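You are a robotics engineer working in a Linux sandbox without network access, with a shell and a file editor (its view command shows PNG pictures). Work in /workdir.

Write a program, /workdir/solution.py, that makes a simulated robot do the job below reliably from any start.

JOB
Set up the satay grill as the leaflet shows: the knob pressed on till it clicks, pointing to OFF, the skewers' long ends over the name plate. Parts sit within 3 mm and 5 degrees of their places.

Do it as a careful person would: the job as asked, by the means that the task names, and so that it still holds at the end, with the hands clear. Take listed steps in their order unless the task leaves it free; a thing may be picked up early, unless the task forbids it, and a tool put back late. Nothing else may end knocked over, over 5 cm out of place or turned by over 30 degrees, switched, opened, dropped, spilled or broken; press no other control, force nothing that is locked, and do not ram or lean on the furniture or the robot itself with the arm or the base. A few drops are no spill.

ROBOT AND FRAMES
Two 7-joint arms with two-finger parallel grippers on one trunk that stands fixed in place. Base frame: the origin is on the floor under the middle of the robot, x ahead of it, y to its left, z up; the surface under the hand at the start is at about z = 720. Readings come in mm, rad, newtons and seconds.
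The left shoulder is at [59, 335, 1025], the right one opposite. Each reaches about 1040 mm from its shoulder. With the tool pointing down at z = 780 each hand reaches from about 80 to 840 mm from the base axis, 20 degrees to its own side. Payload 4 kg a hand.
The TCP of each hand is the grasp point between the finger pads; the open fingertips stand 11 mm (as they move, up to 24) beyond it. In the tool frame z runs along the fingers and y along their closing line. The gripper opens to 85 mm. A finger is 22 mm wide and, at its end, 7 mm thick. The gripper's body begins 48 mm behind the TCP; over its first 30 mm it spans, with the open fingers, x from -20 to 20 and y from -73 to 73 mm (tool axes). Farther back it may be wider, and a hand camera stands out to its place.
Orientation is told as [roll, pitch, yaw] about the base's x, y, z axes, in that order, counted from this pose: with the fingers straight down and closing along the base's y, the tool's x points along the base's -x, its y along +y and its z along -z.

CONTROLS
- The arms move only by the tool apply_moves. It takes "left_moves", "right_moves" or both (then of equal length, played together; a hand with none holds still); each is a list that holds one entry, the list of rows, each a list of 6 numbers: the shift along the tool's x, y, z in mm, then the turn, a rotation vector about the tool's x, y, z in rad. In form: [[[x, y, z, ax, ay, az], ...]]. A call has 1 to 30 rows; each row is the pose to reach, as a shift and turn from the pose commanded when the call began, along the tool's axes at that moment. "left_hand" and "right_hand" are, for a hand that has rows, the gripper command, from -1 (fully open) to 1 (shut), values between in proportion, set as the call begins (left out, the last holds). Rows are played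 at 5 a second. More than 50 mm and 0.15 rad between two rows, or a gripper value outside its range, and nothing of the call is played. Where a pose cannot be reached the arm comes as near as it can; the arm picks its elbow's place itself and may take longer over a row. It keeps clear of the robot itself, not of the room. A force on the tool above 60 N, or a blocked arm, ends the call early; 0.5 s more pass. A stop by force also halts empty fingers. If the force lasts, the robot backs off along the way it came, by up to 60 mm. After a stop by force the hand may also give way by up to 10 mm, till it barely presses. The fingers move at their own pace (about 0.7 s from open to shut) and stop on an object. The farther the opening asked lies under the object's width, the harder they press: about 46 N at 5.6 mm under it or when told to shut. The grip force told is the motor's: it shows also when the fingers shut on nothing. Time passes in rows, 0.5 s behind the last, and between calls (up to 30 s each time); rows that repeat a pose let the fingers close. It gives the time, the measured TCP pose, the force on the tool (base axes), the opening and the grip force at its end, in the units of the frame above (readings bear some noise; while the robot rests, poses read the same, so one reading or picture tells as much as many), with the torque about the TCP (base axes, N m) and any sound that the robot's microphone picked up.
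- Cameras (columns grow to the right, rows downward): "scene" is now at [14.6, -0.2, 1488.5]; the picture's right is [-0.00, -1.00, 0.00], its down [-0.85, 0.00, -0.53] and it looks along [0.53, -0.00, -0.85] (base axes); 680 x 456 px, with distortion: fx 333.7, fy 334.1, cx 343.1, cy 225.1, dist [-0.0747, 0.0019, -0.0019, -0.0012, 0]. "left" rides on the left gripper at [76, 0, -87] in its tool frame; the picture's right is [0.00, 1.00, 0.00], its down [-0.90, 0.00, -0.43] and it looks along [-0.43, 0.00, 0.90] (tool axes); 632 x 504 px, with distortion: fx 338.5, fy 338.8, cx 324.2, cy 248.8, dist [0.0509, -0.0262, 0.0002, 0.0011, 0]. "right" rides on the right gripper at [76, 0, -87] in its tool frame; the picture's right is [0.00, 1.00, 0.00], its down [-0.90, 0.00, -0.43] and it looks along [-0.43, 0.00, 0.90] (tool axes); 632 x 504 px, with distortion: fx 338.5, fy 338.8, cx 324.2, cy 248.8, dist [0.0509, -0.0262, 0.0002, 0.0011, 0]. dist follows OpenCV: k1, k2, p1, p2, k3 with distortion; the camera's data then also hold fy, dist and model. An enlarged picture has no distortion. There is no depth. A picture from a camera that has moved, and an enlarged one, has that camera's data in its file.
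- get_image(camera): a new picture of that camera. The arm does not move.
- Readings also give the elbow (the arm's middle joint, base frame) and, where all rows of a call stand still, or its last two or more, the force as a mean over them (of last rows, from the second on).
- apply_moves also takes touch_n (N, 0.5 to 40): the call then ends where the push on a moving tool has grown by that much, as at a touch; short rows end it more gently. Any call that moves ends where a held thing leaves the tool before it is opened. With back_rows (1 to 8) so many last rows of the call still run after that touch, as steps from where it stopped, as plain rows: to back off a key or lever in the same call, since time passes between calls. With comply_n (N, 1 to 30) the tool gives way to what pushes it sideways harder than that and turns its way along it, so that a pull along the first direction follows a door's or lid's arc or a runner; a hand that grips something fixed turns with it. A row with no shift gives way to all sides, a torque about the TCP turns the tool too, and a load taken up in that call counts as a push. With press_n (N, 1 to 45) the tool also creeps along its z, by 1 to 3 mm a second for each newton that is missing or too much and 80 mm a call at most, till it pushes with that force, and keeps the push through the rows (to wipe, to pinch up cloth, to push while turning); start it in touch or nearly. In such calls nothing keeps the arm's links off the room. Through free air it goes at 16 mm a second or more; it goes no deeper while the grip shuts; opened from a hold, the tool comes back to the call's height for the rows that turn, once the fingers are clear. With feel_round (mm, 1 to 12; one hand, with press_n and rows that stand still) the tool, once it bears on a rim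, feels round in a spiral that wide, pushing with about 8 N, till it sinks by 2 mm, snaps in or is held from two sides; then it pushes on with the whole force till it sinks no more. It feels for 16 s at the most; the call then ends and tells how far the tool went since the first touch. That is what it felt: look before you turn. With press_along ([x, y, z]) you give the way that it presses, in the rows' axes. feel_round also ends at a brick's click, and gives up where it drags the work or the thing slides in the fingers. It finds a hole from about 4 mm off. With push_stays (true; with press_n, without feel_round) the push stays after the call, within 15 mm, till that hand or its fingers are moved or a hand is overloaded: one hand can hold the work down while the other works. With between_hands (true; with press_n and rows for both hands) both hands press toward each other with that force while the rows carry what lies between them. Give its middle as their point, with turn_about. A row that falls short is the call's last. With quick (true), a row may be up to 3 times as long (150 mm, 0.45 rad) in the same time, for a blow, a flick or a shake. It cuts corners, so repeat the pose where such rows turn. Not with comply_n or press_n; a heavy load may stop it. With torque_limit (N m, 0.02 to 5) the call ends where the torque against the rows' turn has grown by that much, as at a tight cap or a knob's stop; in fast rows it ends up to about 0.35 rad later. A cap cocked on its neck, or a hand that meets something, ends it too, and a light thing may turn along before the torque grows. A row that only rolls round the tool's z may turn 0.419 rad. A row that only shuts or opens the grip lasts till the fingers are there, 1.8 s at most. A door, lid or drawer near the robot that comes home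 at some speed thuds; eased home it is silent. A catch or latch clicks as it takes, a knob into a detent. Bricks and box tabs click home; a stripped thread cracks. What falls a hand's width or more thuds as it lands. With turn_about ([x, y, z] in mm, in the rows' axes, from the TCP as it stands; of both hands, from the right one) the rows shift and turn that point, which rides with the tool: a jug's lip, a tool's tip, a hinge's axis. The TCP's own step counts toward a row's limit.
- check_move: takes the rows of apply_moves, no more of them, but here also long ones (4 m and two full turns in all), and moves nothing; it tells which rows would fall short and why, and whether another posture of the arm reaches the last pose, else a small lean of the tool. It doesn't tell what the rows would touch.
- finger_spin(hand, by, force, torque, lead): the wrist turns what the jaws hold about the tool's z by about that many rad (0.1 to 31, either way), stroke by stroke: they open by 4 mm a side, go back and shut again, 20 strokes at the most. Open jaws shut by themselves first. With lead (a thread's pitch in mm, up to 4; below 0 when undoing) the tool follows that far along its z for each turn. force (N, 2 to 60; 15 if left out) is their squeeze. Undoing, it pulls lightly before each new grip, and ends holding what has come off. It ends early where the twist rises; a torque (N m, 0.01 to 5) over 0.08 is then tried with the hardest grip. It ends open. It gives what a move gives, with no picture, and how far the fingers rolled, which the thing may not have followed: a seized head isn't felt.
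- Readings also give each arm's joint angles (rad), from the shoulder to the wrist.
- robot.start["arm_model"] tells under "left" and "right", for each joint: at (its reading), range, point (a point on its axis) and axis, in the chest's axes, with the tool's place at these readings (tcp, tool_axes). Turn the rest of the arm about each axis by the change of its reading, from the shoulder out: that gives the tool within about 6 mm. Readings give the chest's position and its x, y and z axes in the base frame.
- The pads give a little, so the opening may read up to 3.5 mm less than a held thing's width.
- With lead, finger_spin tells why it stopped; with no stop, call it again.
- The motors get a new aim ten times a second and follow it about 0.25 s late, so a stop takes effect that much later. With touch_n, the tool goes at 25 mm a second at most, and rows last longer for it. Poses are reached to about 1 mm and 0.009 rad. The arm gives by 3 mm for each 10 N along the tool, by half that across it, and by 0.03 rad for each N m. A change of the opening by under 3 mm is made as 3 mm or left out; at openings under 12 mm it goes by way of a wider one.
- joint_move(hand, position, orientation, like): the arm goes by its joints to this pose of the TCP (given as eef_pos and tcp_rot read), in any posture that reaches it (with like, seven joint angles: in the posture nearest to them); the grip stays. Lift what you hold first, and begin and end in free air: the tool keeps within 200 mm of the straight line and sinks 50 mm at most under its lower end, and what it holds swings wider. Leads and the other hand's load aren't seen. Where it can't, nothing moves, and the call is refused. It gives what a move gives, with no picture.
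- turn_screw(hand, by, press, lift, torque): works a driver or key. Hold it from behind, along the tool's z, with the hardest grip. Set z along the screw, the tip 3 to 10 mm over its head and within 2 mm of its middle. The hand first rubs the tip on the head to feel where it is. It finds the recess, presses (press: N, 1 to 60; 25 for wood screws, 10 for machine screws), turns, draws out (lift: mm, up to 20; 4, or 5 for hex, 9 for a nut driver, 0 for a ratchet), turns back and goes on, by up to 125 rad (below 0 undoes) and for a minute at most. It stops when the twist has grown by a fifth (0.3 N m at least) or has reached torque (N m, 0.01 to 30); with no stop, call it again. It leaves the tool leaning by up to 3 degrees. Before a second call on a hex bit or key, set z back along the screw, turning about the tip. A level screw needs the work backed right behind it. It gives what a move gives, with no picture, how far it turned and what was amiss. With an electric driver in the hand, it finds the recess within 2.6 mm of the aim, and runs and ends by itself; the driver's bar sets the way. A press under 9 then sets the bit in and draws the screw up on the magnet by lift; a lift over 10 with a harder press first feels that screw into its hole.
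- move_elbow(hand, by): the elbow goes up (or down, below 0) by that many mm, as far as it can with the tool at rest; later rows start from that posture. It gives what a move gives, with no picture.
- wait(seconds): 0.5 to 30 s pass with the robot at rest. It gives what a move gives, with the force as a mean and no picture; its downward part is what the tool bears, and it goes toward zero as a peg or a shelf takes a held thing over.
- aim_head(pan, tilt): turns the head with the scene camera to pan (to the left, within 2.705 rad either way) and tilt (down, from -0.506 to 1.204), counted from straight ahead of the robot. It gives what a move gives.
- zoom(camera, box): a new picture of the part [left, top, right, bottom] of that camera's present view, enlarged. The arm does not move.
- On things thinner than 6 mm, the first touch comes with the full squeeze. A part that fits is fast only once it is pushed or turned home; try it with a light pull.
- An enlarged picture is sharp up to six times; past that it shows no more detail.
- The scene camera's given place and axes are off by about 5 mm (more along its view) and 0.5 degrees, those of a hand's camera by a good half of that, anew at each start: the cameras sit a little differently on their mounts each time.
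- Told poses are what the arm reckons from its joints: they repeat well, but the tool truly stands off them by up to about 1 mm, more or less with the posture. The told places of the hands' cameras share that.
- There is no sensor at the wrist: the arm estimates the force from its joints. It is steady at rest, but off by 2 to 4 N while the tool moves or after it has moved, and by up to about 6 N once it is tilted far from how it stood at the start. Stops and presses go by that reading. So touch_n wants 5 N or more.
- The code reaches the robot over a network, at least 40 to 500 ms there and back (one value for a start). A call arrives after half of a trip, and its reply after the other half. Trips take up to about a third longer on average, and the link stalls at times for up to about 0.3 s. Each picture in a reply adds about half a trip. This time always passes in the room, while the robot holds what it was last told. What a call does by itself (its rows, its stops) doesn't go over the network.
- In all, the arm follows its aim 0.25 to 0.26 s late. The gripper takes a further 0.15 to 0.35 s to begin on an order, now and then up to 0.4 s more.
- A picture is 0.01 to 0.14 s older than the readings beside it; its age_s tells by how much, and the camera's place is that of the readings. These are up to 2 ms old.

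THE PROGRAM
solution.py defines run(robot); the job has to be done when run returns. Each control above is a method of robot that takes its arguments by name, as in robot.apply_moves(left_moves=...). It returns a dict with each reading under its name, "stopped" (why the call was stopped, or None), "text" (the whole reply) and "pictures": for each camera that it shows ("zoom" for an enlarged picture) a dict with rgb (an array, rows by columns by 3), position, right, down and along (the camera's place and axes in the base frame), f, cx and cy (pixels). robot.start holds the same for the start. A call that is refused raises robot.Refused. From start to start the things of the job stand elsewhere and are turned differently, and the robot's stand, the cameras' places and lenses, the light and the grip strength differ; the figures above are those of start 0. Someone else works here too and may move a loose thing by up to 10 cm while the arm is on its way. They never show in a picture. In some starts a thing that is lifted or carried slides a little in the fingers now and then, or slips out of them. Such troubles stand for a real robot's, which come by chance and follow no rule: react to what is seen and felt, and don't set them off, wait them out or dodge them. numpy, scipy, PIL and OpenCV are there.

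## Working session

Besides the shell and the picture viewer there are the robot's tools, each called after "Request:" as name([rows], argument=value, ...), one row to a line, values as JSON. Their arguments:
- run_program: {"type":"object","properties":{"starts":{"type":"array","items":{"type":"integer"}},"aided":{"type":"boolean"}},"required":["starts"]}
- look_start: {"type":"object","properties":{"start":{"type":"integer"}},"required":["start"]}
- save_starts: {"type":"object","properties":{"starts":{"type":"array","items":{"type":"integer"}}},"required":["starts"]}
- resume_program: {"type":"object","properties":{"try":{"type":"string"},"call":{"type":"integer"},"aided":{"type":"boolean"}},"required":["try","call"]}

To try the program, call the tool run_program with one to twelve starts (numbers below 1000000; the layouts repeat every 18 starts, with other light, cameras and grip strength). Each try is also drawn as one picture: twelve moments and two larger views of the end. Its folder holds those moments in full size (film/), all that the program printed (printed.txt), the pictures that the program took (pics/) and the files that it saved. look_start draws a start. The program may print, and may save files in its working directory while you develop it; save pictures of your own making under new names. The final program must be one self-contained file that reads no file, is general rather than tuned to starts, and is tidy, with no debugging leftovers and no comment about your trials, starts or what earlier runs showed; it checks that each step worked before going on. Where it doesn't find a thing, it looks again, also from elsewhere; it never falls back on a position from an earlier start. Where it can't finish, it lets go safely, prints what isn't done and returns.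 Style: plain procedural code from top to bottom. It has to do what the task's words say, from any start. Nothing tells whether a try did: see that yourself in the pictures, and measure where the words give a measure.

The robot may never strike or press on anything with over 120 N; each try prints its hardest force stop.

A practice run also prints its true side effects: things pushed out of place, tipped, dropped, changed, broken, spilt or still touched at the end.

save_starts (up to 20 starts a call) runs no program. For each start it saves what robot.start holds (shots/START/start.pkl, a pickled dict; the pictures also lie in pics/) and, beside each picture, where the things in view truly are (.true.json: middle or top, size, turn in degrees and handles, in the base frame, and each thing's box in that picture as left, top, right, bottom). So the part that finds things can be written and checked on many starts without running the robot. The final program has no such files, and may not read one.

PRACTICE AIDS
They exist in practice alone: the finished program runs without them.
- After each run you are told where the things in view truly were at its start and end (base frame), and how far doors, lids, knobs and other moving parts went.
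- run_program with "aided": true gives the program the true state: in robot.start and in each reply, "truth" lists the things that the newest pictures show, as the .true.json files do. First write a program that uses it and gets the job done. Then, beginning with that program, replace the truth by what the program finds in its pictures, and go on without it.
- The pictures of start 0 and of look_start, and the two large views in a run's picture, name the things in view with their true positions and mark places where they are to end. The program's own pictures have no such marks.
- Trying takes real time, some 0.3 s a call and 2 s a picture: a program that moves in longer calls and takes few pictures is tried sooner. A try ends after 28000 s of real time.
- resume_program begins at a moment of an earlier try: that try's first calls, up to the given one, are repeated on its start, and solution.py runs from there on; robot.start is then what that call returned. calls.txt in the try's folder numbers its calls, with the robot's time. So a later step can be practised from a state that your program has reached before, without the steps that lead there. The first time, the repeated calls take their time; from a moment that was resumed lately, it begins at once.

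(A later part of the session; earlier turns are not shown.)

```bash
cd /workdir; cat dev/p0_head.py dev/p1_solid.py dev/p2_shapes.py
```

```text
import functools
import itertools
import re

import numpy as np
import cv2
from scipy.ndimage import grey_dilation
from scipy.optimize import least_squares
from scipy.spatial.transform import Rotation


# ---------------------------------------------------------------- geometry

def turn(axis, degrees):
    axis = np.eye(3)['xyz'.index(axis)] if isinstance(axis, str) else unit(axis)
    return Rotation.from_rotvec(axis * np.radians(degrees)).as_matrix()


def unit(v):
    v = np.asarray(v, float)
    return v / np.maximum(np.linalg.norm(v, axis=-1, keepdims=True), 1e-12)


def frame(place=(0, 0, 0), axes=None):
    pose = np.eye(4)
    pose[:3, 3] = place
    if axes is not None:
        pose[:3, :3] = axes
    return pose


def inverse(pose):
    return frame(-pose[:3, :3].T @ pose[:3, 3], pose[:3, :3].T)


def carry(pose, points):
    return np.asarray(points, float) @ pose[:3, :3].T + pose[:3, 3]


def shifted(pose, by):
    return frame(pose[:3, 3] + by, pose[:3, :3])


def nudged(pose, step):
    """The pose shifted by step[:3] and turned about its own origin by the rotation vector step[3:]."""
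    return frame(pose[:3, 3] + step[:3], Rotation.from_rotvec(step[3:]).as_matrix() @ pose[:3, :3])


def difference(pose, origin):
    """The step that nudges origin into pose."""
    spin = Rotation.from_matrix(pose[:3, :3] @ origin[:3, :3].T).as_rotvec()
    return np.r_[pose[:3, 3] - origin[:3, 3], spin]


def heading(pose):
    return np.degrees(np.arctan2(pose[1, 0], pose[0, 0]))


def roll_of(pose):
    return np.degrees(np.arctan2(pose[2, 1], pose[2, 2]))


def angle_between(a, b):
    return np.degrees(np.arccos(np.clip(unit(a) @ unit(b), -1, 1)))


# ---------------------------------------------------------------- building shapes from convex solids

def loft(rings, paint=None, hides=True, traced=True):
    """A convex solid through rings of equally many corners: its face planes and its edges with their two faces."""
    rings = np.asarray(rings, float)
    middle = rings.mean((0, 1))

    def planes_of(faces):
        centre = faces.mean(-2, keepdims=True)
        normal = unit(np.cross(faces - centre, np.roll(faces, -1, -2) - centre).sum(-2))
        normal *= np.sign((normal * (centre[..., 0, :] - middle)).sum(-1, keepdims=True))
        return np.concatenate([normal, -(normal * centre[..., 0, :]).sum(-1, keepdims=True)], -1)

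    before = np.roll(rings, 1, 1)
    sides = planes_of(np.stack([before[:-1], rings[:-1], rings[1:], before[1:]], 2))
    caps = planes_of(rings[[0, -1]])
    bands = np.concatenate([caps[:1, None] + 0 * sides[:1], sides, caps[1:, None] + 0 * sides[:1]])[..., :3]
    round_edges = np.stack([before, rings, bands[:-1], bands[1:]], 2)
    long_edges = np.stack([rings[:-1], rings[1:], bands[1:-1], np.roll(bands[1:-1], -1, 1)], 2)
    return dict(planes=np.concatenate([caps, sides.reshape(-1, 4)]), corners=rings.reshape(-1, 3),
                edges=np.concatenate([round_edges, long_edges]).reshape(-1, 4, 3), paint=paint, hides=hides, traced=traced)


def ring(outline, axis, at):
    return np.insert(np.asarray(outline, float), 'xyz'.index(axis), at, axis=1)


def prism(outline, axis, start, end, **more):
    return loft([ring(outline, axis, start), ring(outline, axis, end)], **more)


def rectangle(xs, ys, radius=0):
    """An outline, with rounded corners if a radius is given."""
    (x0, x1), (y0, y1) = sorted(xs), sorted(ys)
    centres = [(x1 - radius, y1 - radius), (x0 + radius, y1 - radius), (x0 + radius, y0 + radius), (x1 - radius, y0 + radius)]
    angles = np.radians([0, 30, 60, 90] if radius else [0])
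    return np.array([(x + radius * np.cos(a + k * np.pi / 2), y + radius * np.sin(a + k * np.pi / 2))
                     for k, (x, y) in enumerate(centres) for a in angles])


def circle(x, y, radius, n):
    angles = np.arange(n) * 2 * np.pi / n
    return np.c_[x + radius * np.cos(angles), y + radius * np.sin(angles)]


def block(xs, ys, zs, **more):
    return prism(rectangle(xs, ys), 'z', *zs, **more)


def rounded_block(xs, ys, zs, radius, **more):
    """A block whose upright and top edges are rounded."""
    rings = [ring(rectangle(xs, ys, radius), 'z', zs[0])]
    for a in np.radians([0, 30, 60, 85]):
        inset = radius * (1 - np.cos(a))
        outline = rectangle((xs[0] + inset, xs[1] - inset), (ys[0] + inset, ys[1] - inset), radius - inset)
        rings.append(ring(outline, 'z', zs[1] - radius * (1 - np.sin(a))))
    return loft(rings, **more)


def round_solid(axis, centre, profile, n, **more):
    """A solid of revolution; the profile lists (place along the axis, radius)."""
    return loft([ring(circle(*centre, radius, n), axis, at) for at, radius in profile], **more)


def mark(outline, z, paint=None):
    """A flat printed figure or the mouth of a hole, facing up."""
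    corners = ring(outline, 'z', z)
    edges = [[a, b, (0, 0, 1), (0, 0, 1)] for a, b in zip(np.roll(corners, 1, 0), corners)]
    return dict(planes=None, edges=np.array(edges, float), corners=corners, paint=paint, hides=False, traced=True)


def points_along(edges, spacing):
    """Evenly spaced points on the edges: each point's edge, its place and the length that it stands for."""
    length = np.linalg.norm(edges[:, 1] - edges[:, 0], axis=1)
    counts = np.where(length > 0.3, np.ceil(length / spacing), 0).astype(int)
    index = np.repeat(np.arange(len(edges)), counts)
    part = (np.arange(len(index)) - np.repeat(np.cumsum(counts) - counts, counts) + 0.5) / counts[index]
    return index, edges[index, 0] + part[:, None] * (edges[index, 1] - edges[index, 0]), length[index] / counts[index]


def shape(solids, spacing):
    """Solids joined into one shape, with points along those edges that can show in a picture."""
    edges = np.concatenate([s['edges'] for s in solids if s['traced']])
    owner = np.concatenate([[i] * len(s['edges']) for i, s in enumerate(solids) if s['traced']])
    index, points, length = points_along(edges, spacing)
    keep = np.ones(len(index), bool)
    for i, solid in enumerate(solids):
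        if solid['hides']:
            normals = solid['planes'][:, :3].T
            heights = points @ normals + solid['planes'][:, 3]
            flush = (np.abs(heights) < 0.02) & (np.maximum(edges[index, 2] @ normals, edges[index, 3] @ normals) > 0.98)
            outside = heights.max(1)
            keep &= (owner[index] == i) | (outside > 0.02) | ((outside > -0.05) & ~flush.any(1))
    index = index[keep]
    a, b = edges[index, 2], edges[index, 3]
    printed = np.array([s['planes'] is None for s in solids])[owner[index]]
    bodies = [s for s in solids if s['hides']]
    hull = np.concatenate([np.r_[s['corners'], points_along(s['edges'], 4 * spacing)[1]] for s in bodies])
    hull = hull[np.unique(np.round(hull / spacing), axis=0, return_index=True)[1]]
    return dict(points=points[keep], along=unit(edges[index, 1] - edges[index, 0]), faces=(a, b),
                length=length[keep], sharp=printed | ((a * b).sum(1) < 0.8), solids=solids,
                planes=np.concatenate([s['planes'] for s in bodies]).astype(np.float32),
                starts=np.cumsum([0] + [len(s['planes']) for s in bodies[:-1]]),
                hull=hull, box=np.array([hull.min(0), hull.max(0)]), radius=np.linalg.norm(hull, axis=1).max())


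def distances(model, pose, points, within=25):
    """About how far each point is from the shape (below 0: inside), up to a limit."""
    points = carry(inverse(pose), points)
    near = ((points > model['box'][0] - within) & (points < model['box'][1] + within)).all(1)
    result = np.full(len(points), float(within))
    if near.any():
        heights = points[near].astype(np.float32) @ model['planes'][:, :3].T + model['planes'][:, 3]
        result[near] = np.minimum(np.maximum.reduceat(heights, model['starts'], axis=1).min(1), within)
    return result


def clearance(model, pose, others):
    """The least gap between a shape and some others, each given with its pose."""
    points = carry(pose, model['hull'])
    gap = 25
    for other, where in others:
        gap = min(gap, distances(other, where, points).min(), distances(model, pose, carry(where, other['hull'])).min())
    return gap


# ---------------------------------------------------------------- the kit, in mm
# Grill frame: the middle of the firebox, on the board; x from the name plate to the back, y away from the console.
# Part frames: x along the part's grip, z up as the part is fitted.

BOARD_LEVEL = 735
WALL = -516
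TABLE = (-255, 400), (WALL, 480), (-60, -15)
BOARD = (-215, 115), (-466, 414), (-15, 0)
PLATTER = (-205, 105), (200, 410), (0, 4)
LEAFLET = 118, 130


def grill_shape():
    solids = [rounded_block((-104.5, 104.5), (-210.8, -133.5), (13.5, 80), 4.4, paint='red'),
              mark(rectangle((-99.5, 10), (-205.9, -138.3)), 80.1, paint='black'),
              mark([(-23.2, -176.6), (-11.2, -172.2), (-23.2, -167.8)], 80.2),
              round_solid('z', (-60, -172.2), [(80, 3), (90, 3), (92, 2)], 12),
              round_solid('z', (0, -115), [(36, 4), (45, 4), (48, 2.5)], 12),
              block((-55, 55), (-130, 130), (12, 20))]
    solids += [mark(rectangle((x, x + 3.9), (-195.9, -148.2)), 80.1) for x in 22.1 + 14.05 * np.arange(6)]
    for s in (-1, 1):
        solids += [block((-55, 55), (s * 130, s * 133), (12, 85)),
                   block((s * 55, s * 58), (-133, 133), (12, 82.5)),
                   block((s * 55, s * 69), (-133, 133), (82.5, 85), paint='steel'),
                   block((s * 43, s * 55), (-130, 130), (55.3, 58)),
                   prism([(s * 130, 20), (s * 100, 20), (s * 100, 28.5), (s * 104.2, 36), (s * 130, 36)], 'x', -20, 20),
                   block((s * 40.5, s * 46), (-100, 100), (20, 28), traced=False),
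                   block((s * 9, s * 14), (110, 122), (36, 55), traced=False)]
        solids += [prism([(y - 3, 58), (y + 3, 58), (y + 3, 62), (y, 68), (y - 3, 62)], 'x', s * 44, s * 55)
                   for y in (-126, -42, 42, 126)]
        solids += [round_solid('z', (s * 62, y), [(85, 2.5), (96, 2.5), (98, 1.5)], 12) for y in (-124.1, 124.1)]
    return shape(solids, 3)


def bench_shape():
    """What the hands keep off: board, table, platter, burner rests, the wall beside them and the leaflet behind."""
    solids = [block(*TABLE), block(*BOARD), block(*PLATTER),
              block((-500, 500), (-600, WALL), (-60, 900)),
              prism([(LEAFLET[0], -15), (230, 300), (400, 300), (400, -15)], 'y', WALL, LEAFLET[1])]
    solids += [block((-196 + s * 9, -196 + s * 18), (y - 6, y + 6), (0, 23)) for s in (-1, 1) for y in (-36, 104)]
    return shape(solids, 6)


def liner_shape():
    solids = [loft([ring(rectangle((-98, 98), (-38, 38), 5.8), 'z', 0), ring(rectangle((-99.1, 99.1), (-39.1, 39.1), 5.8), 'z', 10.1)], hides=False),
              rounded_block((-39.4, 39.4), (-5.9, 5.9), (1.5, 17.8), 1, paint='steel'),
              block((-96, 96), (-36, 36), (0.2, 1.5), paint='steel', traced=False)]
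    for s in (-1, 1):
        solids += [block((-94, 94), (s * 37, s * 37.8), (0.2, 9.5), traced=False),
                   block((s * 97, s * 97.8), (-34, 34), (0.2, 9.5), traced=False)]
    return shape(solids, 2)


def burner_shape():
    solids = [round_solid('x', (0, 0), [(-123.3, 8), (113, 8)], 24, paint='steel'),
              round_solid('z', (115, 0), [(-13.9, 9.45), (6.5, 9.45), (7.5, 9), (8, 8)], 24, paint='brass')]
    solids += [mark(circle(x, 0, 1.3, 6), 8.1) for x in 95.1 - 7.51 * np.arange(27)]
    return shape(solids, 2)


def tent_shape():
    solids = [rounded_block((-16, 16), (-3, 3), (15, 32), 1, paint='steel')]
    for s in (-1, 1):
        solids += [block((-38.1, 38.1), (s * 42, s * 54.1), (0, 2.1), paint='steel'),
                   prism([(0, 14.7), (s * 42, 0), (s * 42, 2.1), (0, 16.8)], 'x', -38.1, 38.1, paint='steel')]
    return shape(solids, 2)


def rail_shape(paint):
    solids = [block((-117, 117), (-5, 5), (0, 16), paint=paint)]
    solids += [prism([(x - 16.9, 16), (x + 16.9, 16), (x + 9.1, 26), (x - 9.1, 26)], 'y', -3, 3, paint=paint) for x in range(-76, 77, 38)]
    for s in (-1, 1):
        solids += [block((s * 117, s * 131), (-6.45, 6.45), (0, 7.7)),
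                   mark(circle(s * 124.1, 0, 3.15, 14), 7.75),
                   prism([(s * 97.2, 16), (s * 117, 16), (s * 117, 26), (s * 105, 26)], 'y', -3, 3, paint=paint)]
    return shape(solids, 2)


def knob_shape():
    return shape([round_solid('z', (0, 0), [(0, 18), (13, 18)], 32, paint='black'),
                  rounded_block((-17.5, 17.5), (-5.95, 5.95), (12, 28), 2, paint='black'),
                  mark([(1.8, -3.9), (16.5, 0), (1.8, 3.9)], 28.4, paint='white')], 1)


def skewer_shape():
    """The origin is the middle of the meat; the long end points along x."""
    return shape([round_solid('x', (0, 0), [(-76.5, 0.3), (-67, 1.75), (115.2, 1.75)], 12, paint='bamboo'),
                  round_solid('x', (0, 0), [(-43, 4), (-38, 8.5), (32, 8.5), (43, 3)], 12, paint='meat', traced=False)], 2)


def fingertip(opening):
    """How far the fingertips stand beyond the TCP."""
    return np.sqrt(57.15 ** 2 - (opening / 2 - 5.8) ** 2) - 32.4


@functools.lru_cache(maxsize=None)
def hand_shape(opening):
    """The gripper with its linkage, camera and wrist, in the tool frame."""
    tip, y = fingertip(opening), opening / 2
    swing = np.arcsin(36.7 / 57.15) - np.arcsin((y - 5.8) / 57.15)
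    knuckle = np.array([30.6, -82.8]) + 31.8 * np.array([np.cos(swing - 0.13), np.sin(swing - 0.13)])
    joint = np.array([y + 25.7, tip - 51.2])
    out = 7 * unit((joint - knuckle)[::-1] * (1, -1))
    link = [joint + out, joint + (0, 7), (y, tip - 46), (12, -83), (31, -92), knuckle - (0, 7), knuckle + (6, -3), knuckle + out]
    link = cv2.convexHull(np.array(link, np.float32))[:, 0]
    solids = [prism([(-20, -48), (20, -48), (40, -80), (-40, -80)], 'x', -15, 15, traced=False),
              block((-38, 38), (-43, 43), (-140, -80), traced=False),
              block((62, 94), (-16, 16), (-120, -80), traced=False),
              block((0, 90), (-48, 48), (-195, -155), traced=False),
              round_solid('z', (0, 0), [(-340, 47), (-140, 47)], 8, traced=False)]
    for s in (-1, 1):
        solids += [prism(rectangle((-10.7, 10.7), (tip - 39.7, tip), 4), 'y', s * y, s * (y + 6.75)),
                   prism([(s * (y + 6.8), tip - 6), (s * (y + 12.5), tip - 8), (s * (y + 14.5), tip - 44), (s * (y + 6.8), tip - 44)], 'x', -7.5, 7.5, traced=False),
                   prism(link * (s, 1), 'x', -13, 13, traced=False),
                   prism([(s * (y + 1), tip - 52), (s * (y + 14), tip - 47), (s * 19, -76), (s * 6, -80)], 'x', -19.5, 19.5, traced=False)]
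    return shape(solids, 1.5)


SHAPES = dict(grill=grill_shape(), bench=bench_shape(), liner=liner_shape(), burner=burner_shape(), tent=tent_shape(),
              rail=rail_shape('steel'), knob=knob_shape(), skewer=skewer_shape())
# A rail on its side mirrors the wood and the red console in its flank.
SHAPES.update(fallen_burner=SHAPES['burner'], fallen_rail=rail_shape('mirror'), leaning_rail=rail_shape('mirror'))
```

```bash
cd /workdir; cat dev/p3_edge.py dev/p4_search.py
```

```text
# ---------------------------------------------------------------- pictures and edges

RANDOM = np.random.default_rng(0)


def make_view(picture, mount=None):
    """A picture freed of distortion, with its camera; mount is the camera's true pose as seen from its told pose."""
    told = frame(picture['position'], np.column_stack([picture['right'], picture['down'], picture['along']]))
    told[:3, :3] = Rotation.from_matrix(told[:3, :3]).as_matrix()
    rgb = np.asarray(picture['rgb'], np.float32)
    lens = np.array([[picture['f'], 0, picture['cx']], [0, picture.get('fy', picture['f']), picture['cy']], [0, 0, 1]])
    if np.any(picture.get('dist')):
        bent, dist, size = lens, np.array(picture['dist'], float), rgb.shape[1::-1]
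        lens = cv2.getOptimalNewCameraMatrix(bent, dist, size, 0)[0]
        maps = cv2.initUndistortRectifyMap(bent, dist, None, lens, size, cv2.CV_32FC1)
        rgb = cv2.remap(rgb, *maps, cv2.INTER_LANCZOS4, borderMode=cv2.BORDER_REPLICATE).clip(0, 255)
    red, green, blue = cv2.split(np.log(cv2.GaussianBlur(rgb, (0, 0), 0.6) + 24))
    tones = cv2.merge([(red + green + blue) / 3, 1.2 * (red - blue), 1.2 * (red + blue) - 2.4 * green])
    tones[..., 1:] = cv2.GaussianBlur(tones[..., 1:], (0, 0), 0.6)
    grey = np.abs(tones[..., 1:]).max(-1) < 0.22
    if grey.mean() > 0.01:
        tones[..., 1:] -= np.median(tones[grey, 1:], axis=0)
    return dict(told=told, pose=told if mount is None else told @ mount, lens=lens, rgb=rgb, tones=tones, blockers=[])


def project(view, points):
    """Pixels and depths of points."""
    seen = carry(inverse(view['pose']), points) @ view['lens'].T
    return seen[..., :2] / np.maximum(seen[..., 2:], 1), seen[..., 2]


def in_picture(view, pixels, depth, margin=3):
    height, width = view['rgb'].shape[:2]
    return (depth > 20) & (pixels > margin).all(-1) & (pixels < (width - 1 - margin, height - 1 - margin)).all(-1)


def hidden_by(model, pose, eye, points, slack=0.4):
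    """Which points the shape hides from the eye."""
    back = inverse(pose)
    eye, points = carry(back, eye), carry(back, points)
    rays = eye - points
    length = np.linalg.norm(rays, axis=1)
    rays /= length[:, None]
    hidden = np.zeros(len(points), bool)
    near = np.linalg.norm(np.cross(points, rays), axis=1) < model['radius']
    if near.any():
        normals = model['planes'][:, :3].T
        gap = points[near].astype(np.float32) @ normals + model['planes'][:, 3] + 0.05
        rate = rays[near].astype(np.float32) @ normals
        rate[rate == 0] = 1e-9
        cut = -gap / rate
        enter = np.maximum.reduceat(np.where(rate < 0, cut, -1e9), model['starts'], axis=1)
        leave = np.minimum.reduceat(np.where(rate > 0, cut, 1e9), model['starts'], axis=1)
        hidden[near] = (np.maximum(enter, slack) < np.minimum(leave, length[near, None] - 30)).any(1)
    return hidden


def outline_points(view, model, pose, others=()):
    """The shape's edge points that show in the view."""
    eye = view['pose'][:3, 3]
    sight = unit(carry(inverse(pose), eye) - model['points'])
    a, b = [(sight * face).sum(1) for face in model['faces']]
    shows = (a * b < 0) | (model['sharp'] & (np.minimum(a, b) > 0))
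    shows &= np.abs((sight * model['along']).sum(1)) < 0.97
    index = np.flatnonzero(shows)
    points = carry(pose, model['points'][index])
    index = index[in_picture(view, *project(view, points))]
    for blocker, where in [(model, pose), *view['blockers'], *others]:
        if len(index):
            index = index[~hidden_by(blocker, where, eye, carry(pose, model['points'][index]))]
    return index


def pixel_frames(view, model, pose, index):
    """For edge points: place, pixel, and the edge's direction and normal in the picture."""
    points = carry(pose, model['points'][index])
    pixels = project(view, points)[0]
    along = unit(project(view, points + 0.1 * model['along'][index] @ pose[:3, :3].T)[0] - pixels)
    return points, pixels, along, along[:, ::-1] * (1, -1)


def shares(lengths, along):
    """Weights for edge points by which the few edges across a long part count as much as the many along it."""
    common = ((along @ ((along.T * lengths) @ along)) * along).sum(1) / lengths.sum()
    weights = lengths / (common + 0.06)
    return weights * lengths.sum() / weights.sum()


def sample(image, pixels):
    pixels = pixels.astype(np.float32)
    flat = pixels.reshape(len(pixels), -1, 2)
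    values = cv2.remap(image, flat[..., 0], flat[..., 1], cv2.INTER_LINEAR, borderMode=cv2.BORDER_REPLICATE)
    return values.reshape(pixels.shape[:-1] + image.shape[2:])


def edge_peaks(view, pixels, along, normal, reach):
    """The picture's edges that run along a model edge, at half-pixel steps across it: offsets, trust and strength."""
    offsets = np.arange(-2 * int(np.ceil(reach)) - 3, 2 * int(np.ceil(reach)) + 4) / 2
    line = pixels[:, None] + offsets[:, None] * normal[:, None]
    strips = [sample(view['tones'], line + k * along[:, None]) for k in (-1.5, 0, 1.5)]
    mean = sum(strips) / 3
    across = np.linalg.norm(mean[:, 4:] - mean[:, :-4], axis=-1) / 2
    lengthwise = np.linalg.norm(strips[2] - strips[0], axis=-1)[:, 3:-3] / 3
    before, middle, after = across[:, :-2], across[:, 1:-1], across[:, 2:]
    clean = np.maximum(middle - 1.2 * lengthwise, 0) * (middle >= before) * (middle > after)
    fine = np.clip(0.25 * (before - after) / np.minimum(before - 2 * middle + after, -1e-6), -0.3, 0.3)
    return offsets[3:-3] + fine, clean ** 2 / (clean ** 2 + 0.025 ** 2), middle


def nearest_edges(view, pixels, along, normal, reach):
    """For each point the offset of the likeliest edge within reach, and the trust in it."""
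    offsets, trust, strength = edge_peaks(view, pixels, along, normal, reach)
    best = np.arange(len(pixels)), (trust * (0.15 + strength) ** 0.5 * np.exp(-(offsets / reach) ** 2)).argmax(1)
    return offsets[best], trust[best]


def edge_slopes(view, pose, points, normal):
    """How many pixels the points move across their edges as the pose is nudged."""
    pixels = project(view, points)[0]
    slopes = np.stack([((project(view, points + 0.05 * e)[0] - pixels) * normal).sum(1) / 0.05 for e in np.eye(3)], 1)
    return np.c_[slopes, np.cross(points - pose[:3, 3], slopes)]


def doubt_axes(pose, doubt):
    """The nudges that stand for a doubt given in mm and degrees along the pose's own axes."""
    return np.kron(np.eye(2), pose[:3, :3]) * np.r_[doubt[:3], np.radians(doubt[3:])]


def sweep(views, model, pose, doubt, others=()):
    """The pose within the doubt whose edges meet most of the pictures' edges."""
    axes, rows, peaks, lengths = doubt_axes(pose, doubt), [], [], []
    for view in views:
        index = outline_points(view, model, pose, others)
        index = index[::1 + len(index) // 400]
        if len(index) > 3:
            points, pixels, along, normal = pixel_frames(view, model, pose, index)
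            rows.append(edge_slopes(view, pose, points, normal) @ axes)
            peaks.append(edge_peaks(view, pixels, along, normal, 32)[1])
            lengths.append(shares(model['length'][index], along))
    if not rows:
        return pose
    rows, peaks, lengths = map(np.concatenate, (rows, peaks, lengths))
    scale, tries = np.linalg.norm(rows, axis=1).mean(), np.zeros((1, 6))
    for spread in (1.2, 0.5, 0.2, 0.08):
        tries = np.r_[tries, tries[RANDOM.integers(len(tries), size=2000)] + spread * RANDOM.normal(size=(2000, 6))]
        width = np.clip(0.5 * spread * scale, 1.2, 4)
        wide = grey_dilation(peaks, structure=-(np.arange(-8, 9)[None] / 2 / width) ** 2)
        cells = np.clip(np.rint(2 * tries @ rows.T).astype(int) + 64, 0, 128)
        merit = wide[np.arange(len(rows)), cells] @ lengths / max(lengths.sum(), 100) - 0.006 * (tries ** 2).sum(1)
        tries = tries[np.argsort(-merit)[:60]]
    return nudged(pose, axes @ tries[0])


def refine(views, model, pose, doubt, others=(), expected=None):
    """Pull a nearly right pose onto the pictures' edges; the doubt ties it to the expected one."""
    expected = pose if expected is None else expected
    axes = doubt_axes(expected, doubt)
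    tie = np.linalg.inv(axes @ axes.T)
    shown = [outline_points(view, model, pose, others) for view in views]
    for reach in (3, 2.5, 2, 1.5, 1.2, 1.2):
        stiffness, pull = tie.copy(), tie @ difference(expected, pose)
        for view, index in zip(views, shown):
            if len(index) > 3:
                points, pixels, along, normal = pixel_frames(view, model, pose, index)
                rows = edge_slopes(view, pose, points, normal)
                miss, trust = nearest_edges(view, pixels, along, normal, reach)
                share = model['length'][index] / max(model['length'][index].sum(), 100)
                weight = 200 * share * trust / (1 + (2 * miss / reach) ** 2) ** 2
                stiffness += rows.T @ (rows * weight[:, None])
                pull += rows.T @ (weight * miss)
        pose = nudged(pose, np.linalg.solve(stiffness, pull))
    return pose


def align(views, model, pose, doubt, others=()):
    """Fit a pose that is known within the doubt to the pictures."""
    return refine(views, model, sweep(views, model, pose, doubt, others), doubt, others, pose)


def agreement(views, model, pose, others=()):
    """The share of the shape's visible edges that the pictures bear out, and their length in mm.
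    Any straight line passes for an edge along the shape, so those across it have to be borne out as well."""
    found, total = np.zeros(2), np.zeros(2)
    for view in views:
        index = outline_points(view, model, pose, others)
        if len(index) > 3:
            _, pixels, along, normal = pixel_frames(view, model, pose, index)
            miss, trust = nearest_edges(view, pixels, along, normal, 2)
            weights = np.array([shares(model['length'][index], along), model['length'][index] * (1 - model['along'][index, 0] ** 2)])
            found += weights @ (trust * np.exp(-(miss / 1.1) ** 2))
            total += weights.sum(1)
    share = found[0] / max(total[0], 1)
    return min(share, 1.2 * (found[1] + 20 * share) / (total[1] + 20)), total[0]


# ---------------------------------------------------------------- searching pictures for things

# The middle and the spread of each paint, as brightness, red against blue, and purple against green.
PAINTS = dict(steel=((4.95, 0.03, 0), (1.1, 0.22, 0.2)), black=((3.8, 0, 0), (0.75, 0.22, 0.2)), white=((5.5, 0, 0), (0.7, 0.3, 0.25)),
              brass=((5.0, 1.3, -0.55), (0.8, 0.6, 0.4)), red=((4.7, 1.2, 0.65), (0.8, 0.65, 0.45)),
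              meat=((5.1, 0.9, -0.18), (0.65, 0.3, 0.25)), bamboo=((5.3, 0.35, -0.35), (0.6, 0.28, 0.25)),
              mirror=((4.9, 0.17, 0.12), (1.15, 0.48, 0.25)))
SYMMETRIC = ('liner', 'tent', 'rail')
RESTING_HEIGHT = dict(burner=24, skewer=9, fallen_burner=9.5, fallen_rail=6.3, leaning_rail=4.5)
RESTING_ROLL = dict(fallen_burner=90, fallen_rail=101, leaning_rail=45)
# Moves that leave a shape looking much the same: any roll of the tube, a shift of the rail by whole teeth.
LOOKALIKES = dict(burner=[frame(axes=turn('x', roll)) for roll in range(30, 360, 30)],
                  rail=[frame((38 * teeth, 0, 0)) for teeth in (-3, -2, -1, 1, 2, 3)])
LEVEL = (2, 2, 0.7, 0.2, 0.2, 1.5)
TILTED = (2, 2, 2.5, 3, 3, 2)


@functools.lru_cache(maxsize=None)
def cues(kind):
    """What shows of a shape from above: pairs of points along its edges, and each paint's points with their weight."""
    model, choice, rest = SHAPES[kind], np.random.default_rng(1).choice, frame(axes=turn('x', RESTING_ROLL.get(kind, 0)))
    above = dict(pose=frame((0, 0, 500), turn('x', 180)), lens=np.array([[1, 0, 9], [0, 1, 9], [0, 0, 1]]), rgb=np.zeros((19, 19)), blockers=[])
    index = outline_points(above, model, rest)
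    weights = np.cumsum(shares(model['length'][index], unit(carry(rest, model['along'][index])[:, :2])))
    index = index[np.searchsorted(weights, (np.arange(72) + 0.5) / 72 * weights[-1])]
    solids = sorted((s for s in model['solids'] if s['paint']), key=lambda s: s['corners'][:, 2].max())
    labels = np.zeros((1000, 1000), np.uint8)
    for k, solid in enumerate(solids):
        cv2.fillConvexPoly(labels, cv2.convexHull(np.rint(2 * solid['corners'][:, :2] + 500).astype(np.int32)), k + 1)
    heights, paints = np.array([0] + [s['corners'][:, 2].mean() for s in solids]), {}
    for paint in sorted({s['paint'] for s in solids}):
        area = np.isin(labels, [k + 1 for k, s in enumerate(solids) if s['paint'] == paint]).astype(np.uint8)
        rows, columns = np.nonzero(cv2.erode(area, np.ones((4, 4), np.uint8)))
        some = choice(len(rows), 8 + int(len(rows) ** 0.3))
        paints[paint] = np.c_[columns[some] / 2 - 250, rows[some] / 2 - 250, heights[labels[rows[some], columns[some]]]], len(rows) ** 0.25
    return (model['points'][index], model['points'][index] + 0.5 * model['along'][index]), paints


def open_area(view, others):
    """1 for the pixels that neither the hand nor one of the other things covers."""
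    mask = np.ones(view['rgb'].shape[:2], np.float32)
    for model, pose in [*view['blockers'], *others]:
        for solid in model['solids']:
            pixels, depth = project(view, carry(pose, solid['corners']))
            if depth.min() > 10:
                cv2.fillConvexPoly(mask, cv2.convexHull(np.rint(pixels).astype(np.int32)), 0)
    return mask


def paint_map(view, paint):
    middle, spread = np.float32(PAINTS[paint])
    return 1 / (1 + (((view['tones'] - middle) / spread) ** 2).sum(-1) ** 2)


def edge_map(view, blur):
    """The picture's edges as blurred vectors of their doubled direction, at most 1 long."""
    across, down = [cv2.Sobel(view['tones'], cv2.CV_32F, dx, 1 - dx) / 8 for dx in (1, 0)]
    field = cv2.merge([(down ** 2 - across ** 2).sum(-1), -2 * (across * down).sum(-1)])
    field = cv2.GaussianBlur(field / (np.linalg.norm(field, axis=-1, keepdims=True) + 0.04 ** 2), (0, 0), blur) * np.hypot(1, 0.7 * blur)
    return field / np.maximum(np.linalg.norm(field, axis=-1, keepdims=True), 1)


def pixels_of(view, poses, points):
    """The pixels of a shape's points in many poses, as complex numbers."""
    camera = (view['lens'] @ inverse(view['pose'])[:3] @ poses).astype(np.float32)
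    seen = camera[..., :3] @ points.T.astype(np.float32) + camera[..., 3:]
    return (seen[:, 0] + 1j * seen[:, 1]) / np.maximum(seen[:, 2], 1)


def values_at(image, pixels):
    return cv2.remap(image, pixels.real.copy(), pixels.imag.copy(), cv2.INTER_LINEAR)


def batches(poses):
    return np.array_split(poses, 1 + len(poses) // 4000)


def paint_shares(views, masks, kind, poses):
    """For many poses: how well the pictures show the shape's paints where they should be."""
    total = weights = 0
    for paint, (points, weight) in cues(kind)[1].items():
        sums = 0
        for view, mask in zip(views, masks):
            image = cv2.merge([paint_map(view, paint) * mask, mask])
            sums += np.concatenate([values_at(image, pixels_of(view, some, points)).mean(1) for some in batches(poses)])
        total, weights = total + weight * np.log(0.1 + 0.9 * (sums[:, 0] + 0.05) / np.maximum(sums[:, 1] + 0.1, 0.6)), weights + weight
    return np.exp(total / weights)


def edge_shares(views, masks, kind, poses, blur, stride=1):
    """For many poses: how well the pictures show the shape's edges, within a blur in mm."""
    sums = 0
    for view, mask in zip(views, masks):
        scale = view['lens'][0, 0] / np.linalg.norm(poses[:, :3, 3] - view['pose'][:3, 3], axis=1).mean()
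        image, found = np.dstack([edge_map(view, max(blur * scale, 0.7)) * mask[..., None], mask]), []
        for some in batches(poses):
            pixels, beside = [pixels_of(view, some, points[::stride]) for points in cues(kind)[0]]
            values, doubled = values_at(image, pixels), (beside - pixels) ** 2
            along = np.maximum(values[..., 0] * doubled.real + values[..., 1] * doubled.imag, 0) / (np.abs(doubled) + 1e-9)
            found.append(np.c_[along.mean(1), values[..., 2].mean(1)])
        sums += np.concatenate(found)
    return sums[:, 0] / np.maximum(sums[:, 1], 0.6)


def merits(views, masks, kind, poses, blur, stride=1):
    return (0.2 + edge_shares(views, masks, kind, poses, blur, stride)) * paint_shares(views, masks, kind, poses)


def distinct(kind, poses, scores, count):
    """The best poses, leaving out those much like a better one."""
    kept, order = [], np.argsort(-scores)
    fold = 2 if kind in SYMMETRIC else 1
    headings = np.exp(1j * fold * np.arctan2(poses[:, 1, 0], poses[:, 0, 0]))
    while len(order) and len(kept) < count:
        kept.append(order[0])
        apart = np.linalg.norm(poses[order, :2, 3] - poses[order[0], :2, 3], axis=1) > 15
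        order = order[apart | (np.abs(headings[order] - headings[order[0]]) > 0.6)]
    return poses[kept]


def anneal(views, masks, kind, poses, spread):
    """Improve each pose by ever smaller random steps (mm, degrees) about the shape's middle; also gives their merits."""
    middle = frame(SHAPES[kind]['box'].mean(0))
    for size in (1, 0.8, 0.6, 0.4, 0.25, 0.15):
        steps = size * RANDOM.normal(size=(len(poses), 160, 6)) * spread
        steps[:, 0] = 0
        tries = np.repeat(poses @ middle, 160, axis=0)
        tries[:, :3, 3] += steps[..., :3].reshape(-1, 3)
        tries[:, :3, :3] = Rotation.from_rotvec(np.radians(steps[..., 3:].reshape(-1, 3))).as_matrix() @ tries[:, :3, :3]
        tries = tries @ inverse(middle)
        scores = merits(views, masks, kind, tries, 2.5 * size).reshape(len(poses), -1)
        poses = tries.reshape(len(poses), -1, 4, 4)[np.arange(len(poses)), scores.argmax(1)]
    return poses, scores.max(1)


def likeness(views, kind, pose, others):
    """How surely the pictures show the shape in this pose, from 0 to 1; paint that the other things hide doesn't count."""
    if kind.endswith('rail'):
        kind = 'fallen_rail' if abs(roll_of(pose)) > 25 else 'rail'
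    points = carry(pose, np.concatenate([points for points, _ in cues(kind)[1].values()]))
    masks = [open_area(view, ()) for view in views]
    for (view, mask), (model, where) in itertools.product(zip(views, masks), others):
        for x, y in project(view, points[hidden_by(model, where, view['pose'][:3, 3], points, 4)])[0]:
            cv2.circle(mask, (round(x), round(y)), 2, 0, -1)
    edges, length = agreement(views, SHAPES[kind], pose, others)
    return edges * paint_shares(views, masks, kind, pose[None])[0] * min(1, length / 80)


def grid(middle, within, step):
    """Places on a level square."""
    x, y = np.meshgrid(*[np.arange(-within, within + 1, step)] * 2)
    return np.c_[x.ravel(), y.ravel(), np.zeros(x.size)] + middle


def spread_over(places, poses):
    """Each of the poses shifted by each of the places."""
    result = np.tile(poses, (len(places), 1, 1))
    result[:, :3, 3] += np.repeat(places, len(poses), axis=0)
    return result


def turned(kind, middle=0, within=180):
    """Level poses at the origin, turned in steps that suit the shape's size."""
    within = min(within, 90) if kind in SYMMETRIC else within
    count = np.ceil(within * SHAPES[kind]['radius'] / 600)
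    rest = turn('x', RESTING_ROLL.get(kind, 0))
    return np.array([frame(axes=turn('z', middle + within * k / count) @ rest) for k in np.arange(-count, count)])


def lying(kind, middle, within):
    """Unturned poses, in the bench's frame, of the shape lying on the table, the board or the platter near a place."""
    places = grid(middle, within, 5)
    places[:, 2] = np.nan
    for xs, ys, zs in (TABLE, BOARD, PLATTER):
        places[((places[:, :2] > (xs[0], ys[0])) & (places[:, :2] < (xs[1], ys[1]))).all(1), 2] = zs[1]
    places = places[np.isfinite(places[:, 2]) & ((places[:, 0] < LEAFLET[0]) | (places[:, 1] > LEAFLET[1]))]
    return spread_over(places, [frame((0, 0, RESTING_HEIGHT.get(kind, 0)))])


def tipped(kind, middle, within):
    """Poses, in the bench's frame, in which the shape has tipped over an edge of the board near a place."""
    leaning, poses = [], []
    for level in turned(kind):
        reach = carry(level, SHAPES[kind]['hull'])[:, 0].max()
        for over in reach * np.array([0.1, 0.35, 0.7]):
            tilt = np.degrees(np.arcsin(min(-BOARD[2][0] / (over + reach), 0.8)))
            leaning.append(frame(axes=turn('y', tilt)) @ shifted(level, (over, 0, RESTING_HEIGHT.get(kind, 0))))
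    corners = ring(rectangle(*BOARD[:2]), 'z', 0)
    for k in range(4):
        edge = np.linspace(corners[k - 1], corners[k], int(np.linalg.norm(corners[k] - corners[k - 1]) / 5))
        poses.append(spread_over(edge[np.abs(edge - middle)[:, :2].max(1) < within], frame(axes=turn('z', 90 * k)) @ leaning))
    return np.concatenate(poses)


def painted(views, masks, kind, poses):
    """Those poses in which some view shows the shape's main paint at its middle."""
    paint, (points, _) = max(cues(kind)[1].items(), key=lambda item: item[1][1])
    middles, shown = poses[:, :3, 3] + points[:, 2].mean() * poses[:, :3, 2], np.zeros(len(poses), bool)
    for view, mask in zip(views, masks):
        pixels, depth = project(view, middles)
        inside = in_picture(view, pixels, depth)
        shown[inside] |= cv2.dilate(paint_map(view, paint) * mask, np.ones((5, 5)))[tuple(pixels[inside, ::-1].astype(int).T)] > 0.4
    return poses[shown]


def apart(kind, fits, others, count):
    """The best of the fits (likeness, pose), leaving out those in the place of a better one or of a like thing among the others."""
    model, result = SHAPES[kind.split('_')[-1]], []
    middle = model['box'].mean(0)
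    known = [carry(where, middle) for other, where in others if other is model]
    for score, pose in sorted(fits, key=lambda fit: -fit[0]):
        if all(np.linalg.norm(carry(pose, middle) - place) > 10 for place in known) and clearance(model, pose, [(model, better) for _, better in result]) > -1:
            result.append((score, pose))
            known.append(carry(pose, middle))
    return result[:count]


def best_lookalike(views, kind, fit, others):
    """The fit, or else a pose that looks much the same but explains clearly more of the pictures' edges."""
    def evidence(pose):
        share, length = agreement(views, SHAPES[kind], pose, others)
        return (share - 0.25) * length

    moves = LOOKALIKES.get(kind.split('_')[-1], ())
    rivals = [align(views, SHAPES[kind], fit[1] @ move, (1.5, 1.5, 1.5, 8, 0.7, 0.7), others) for move in moves]
    rival = max(rivals, key=evidence, default=fit[1])
    return (likeness(views, kind, rival, others), rival) if evidence(rival) > 1.15 * max(evidence(fit[1]), 0) + 10 else fit


def best_fits(views, kind, level, tilted, others, count=1):
    """The shape fitted near level and near tilted poses, as (likeness, pose), the best first; the other things may hide it."""
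    model, fits = SHAPES[kind], []
    for poses, doubt, handicap in ((level, LEVEL, 0), (tilted, TILTED, 0.15 if kind == 'skewer' else 0.06)):
        for pose in poses:
            pose = align(views, model, pose, doubt * np.repeat([1, max(1, 80 / model['radius'])], 3), others)
            fits.append((likeness(views, kind, pose, others) - handicap, pose))
    return apart(kind, [best_lookalike(views, kind, fit, others) for fit in apart(kind, fits, others, count)], others, count)


def search(views, masks, kind, poses, others, count=1):
    """The best fits of the shape in any of the level poses or tilted near them."""
    if not len(poses):
        return []
    poses = poses[np.argsort(-merits(views, masks, kind, poses, 3.5, 5))[:6000]]
    poses = distinct(kind, poses, merits(views, masks, kind, poses, 3), 12 + 4 * count)
    swing = 250 / SHAPES[kind]['radius']
    level = distinct(kind, *anneal(views, masks, kind, poses, (3, 3, 0, 0, 0, swing)), 1 + 2 * count)
    tilted = distinct(kind, *anneal(views, masks, kind, level, (4, 4, 4, 3 + swing, 3 + swing, swing)), count)
    return best_fits(views, kind, level, tilted, others, count)
```

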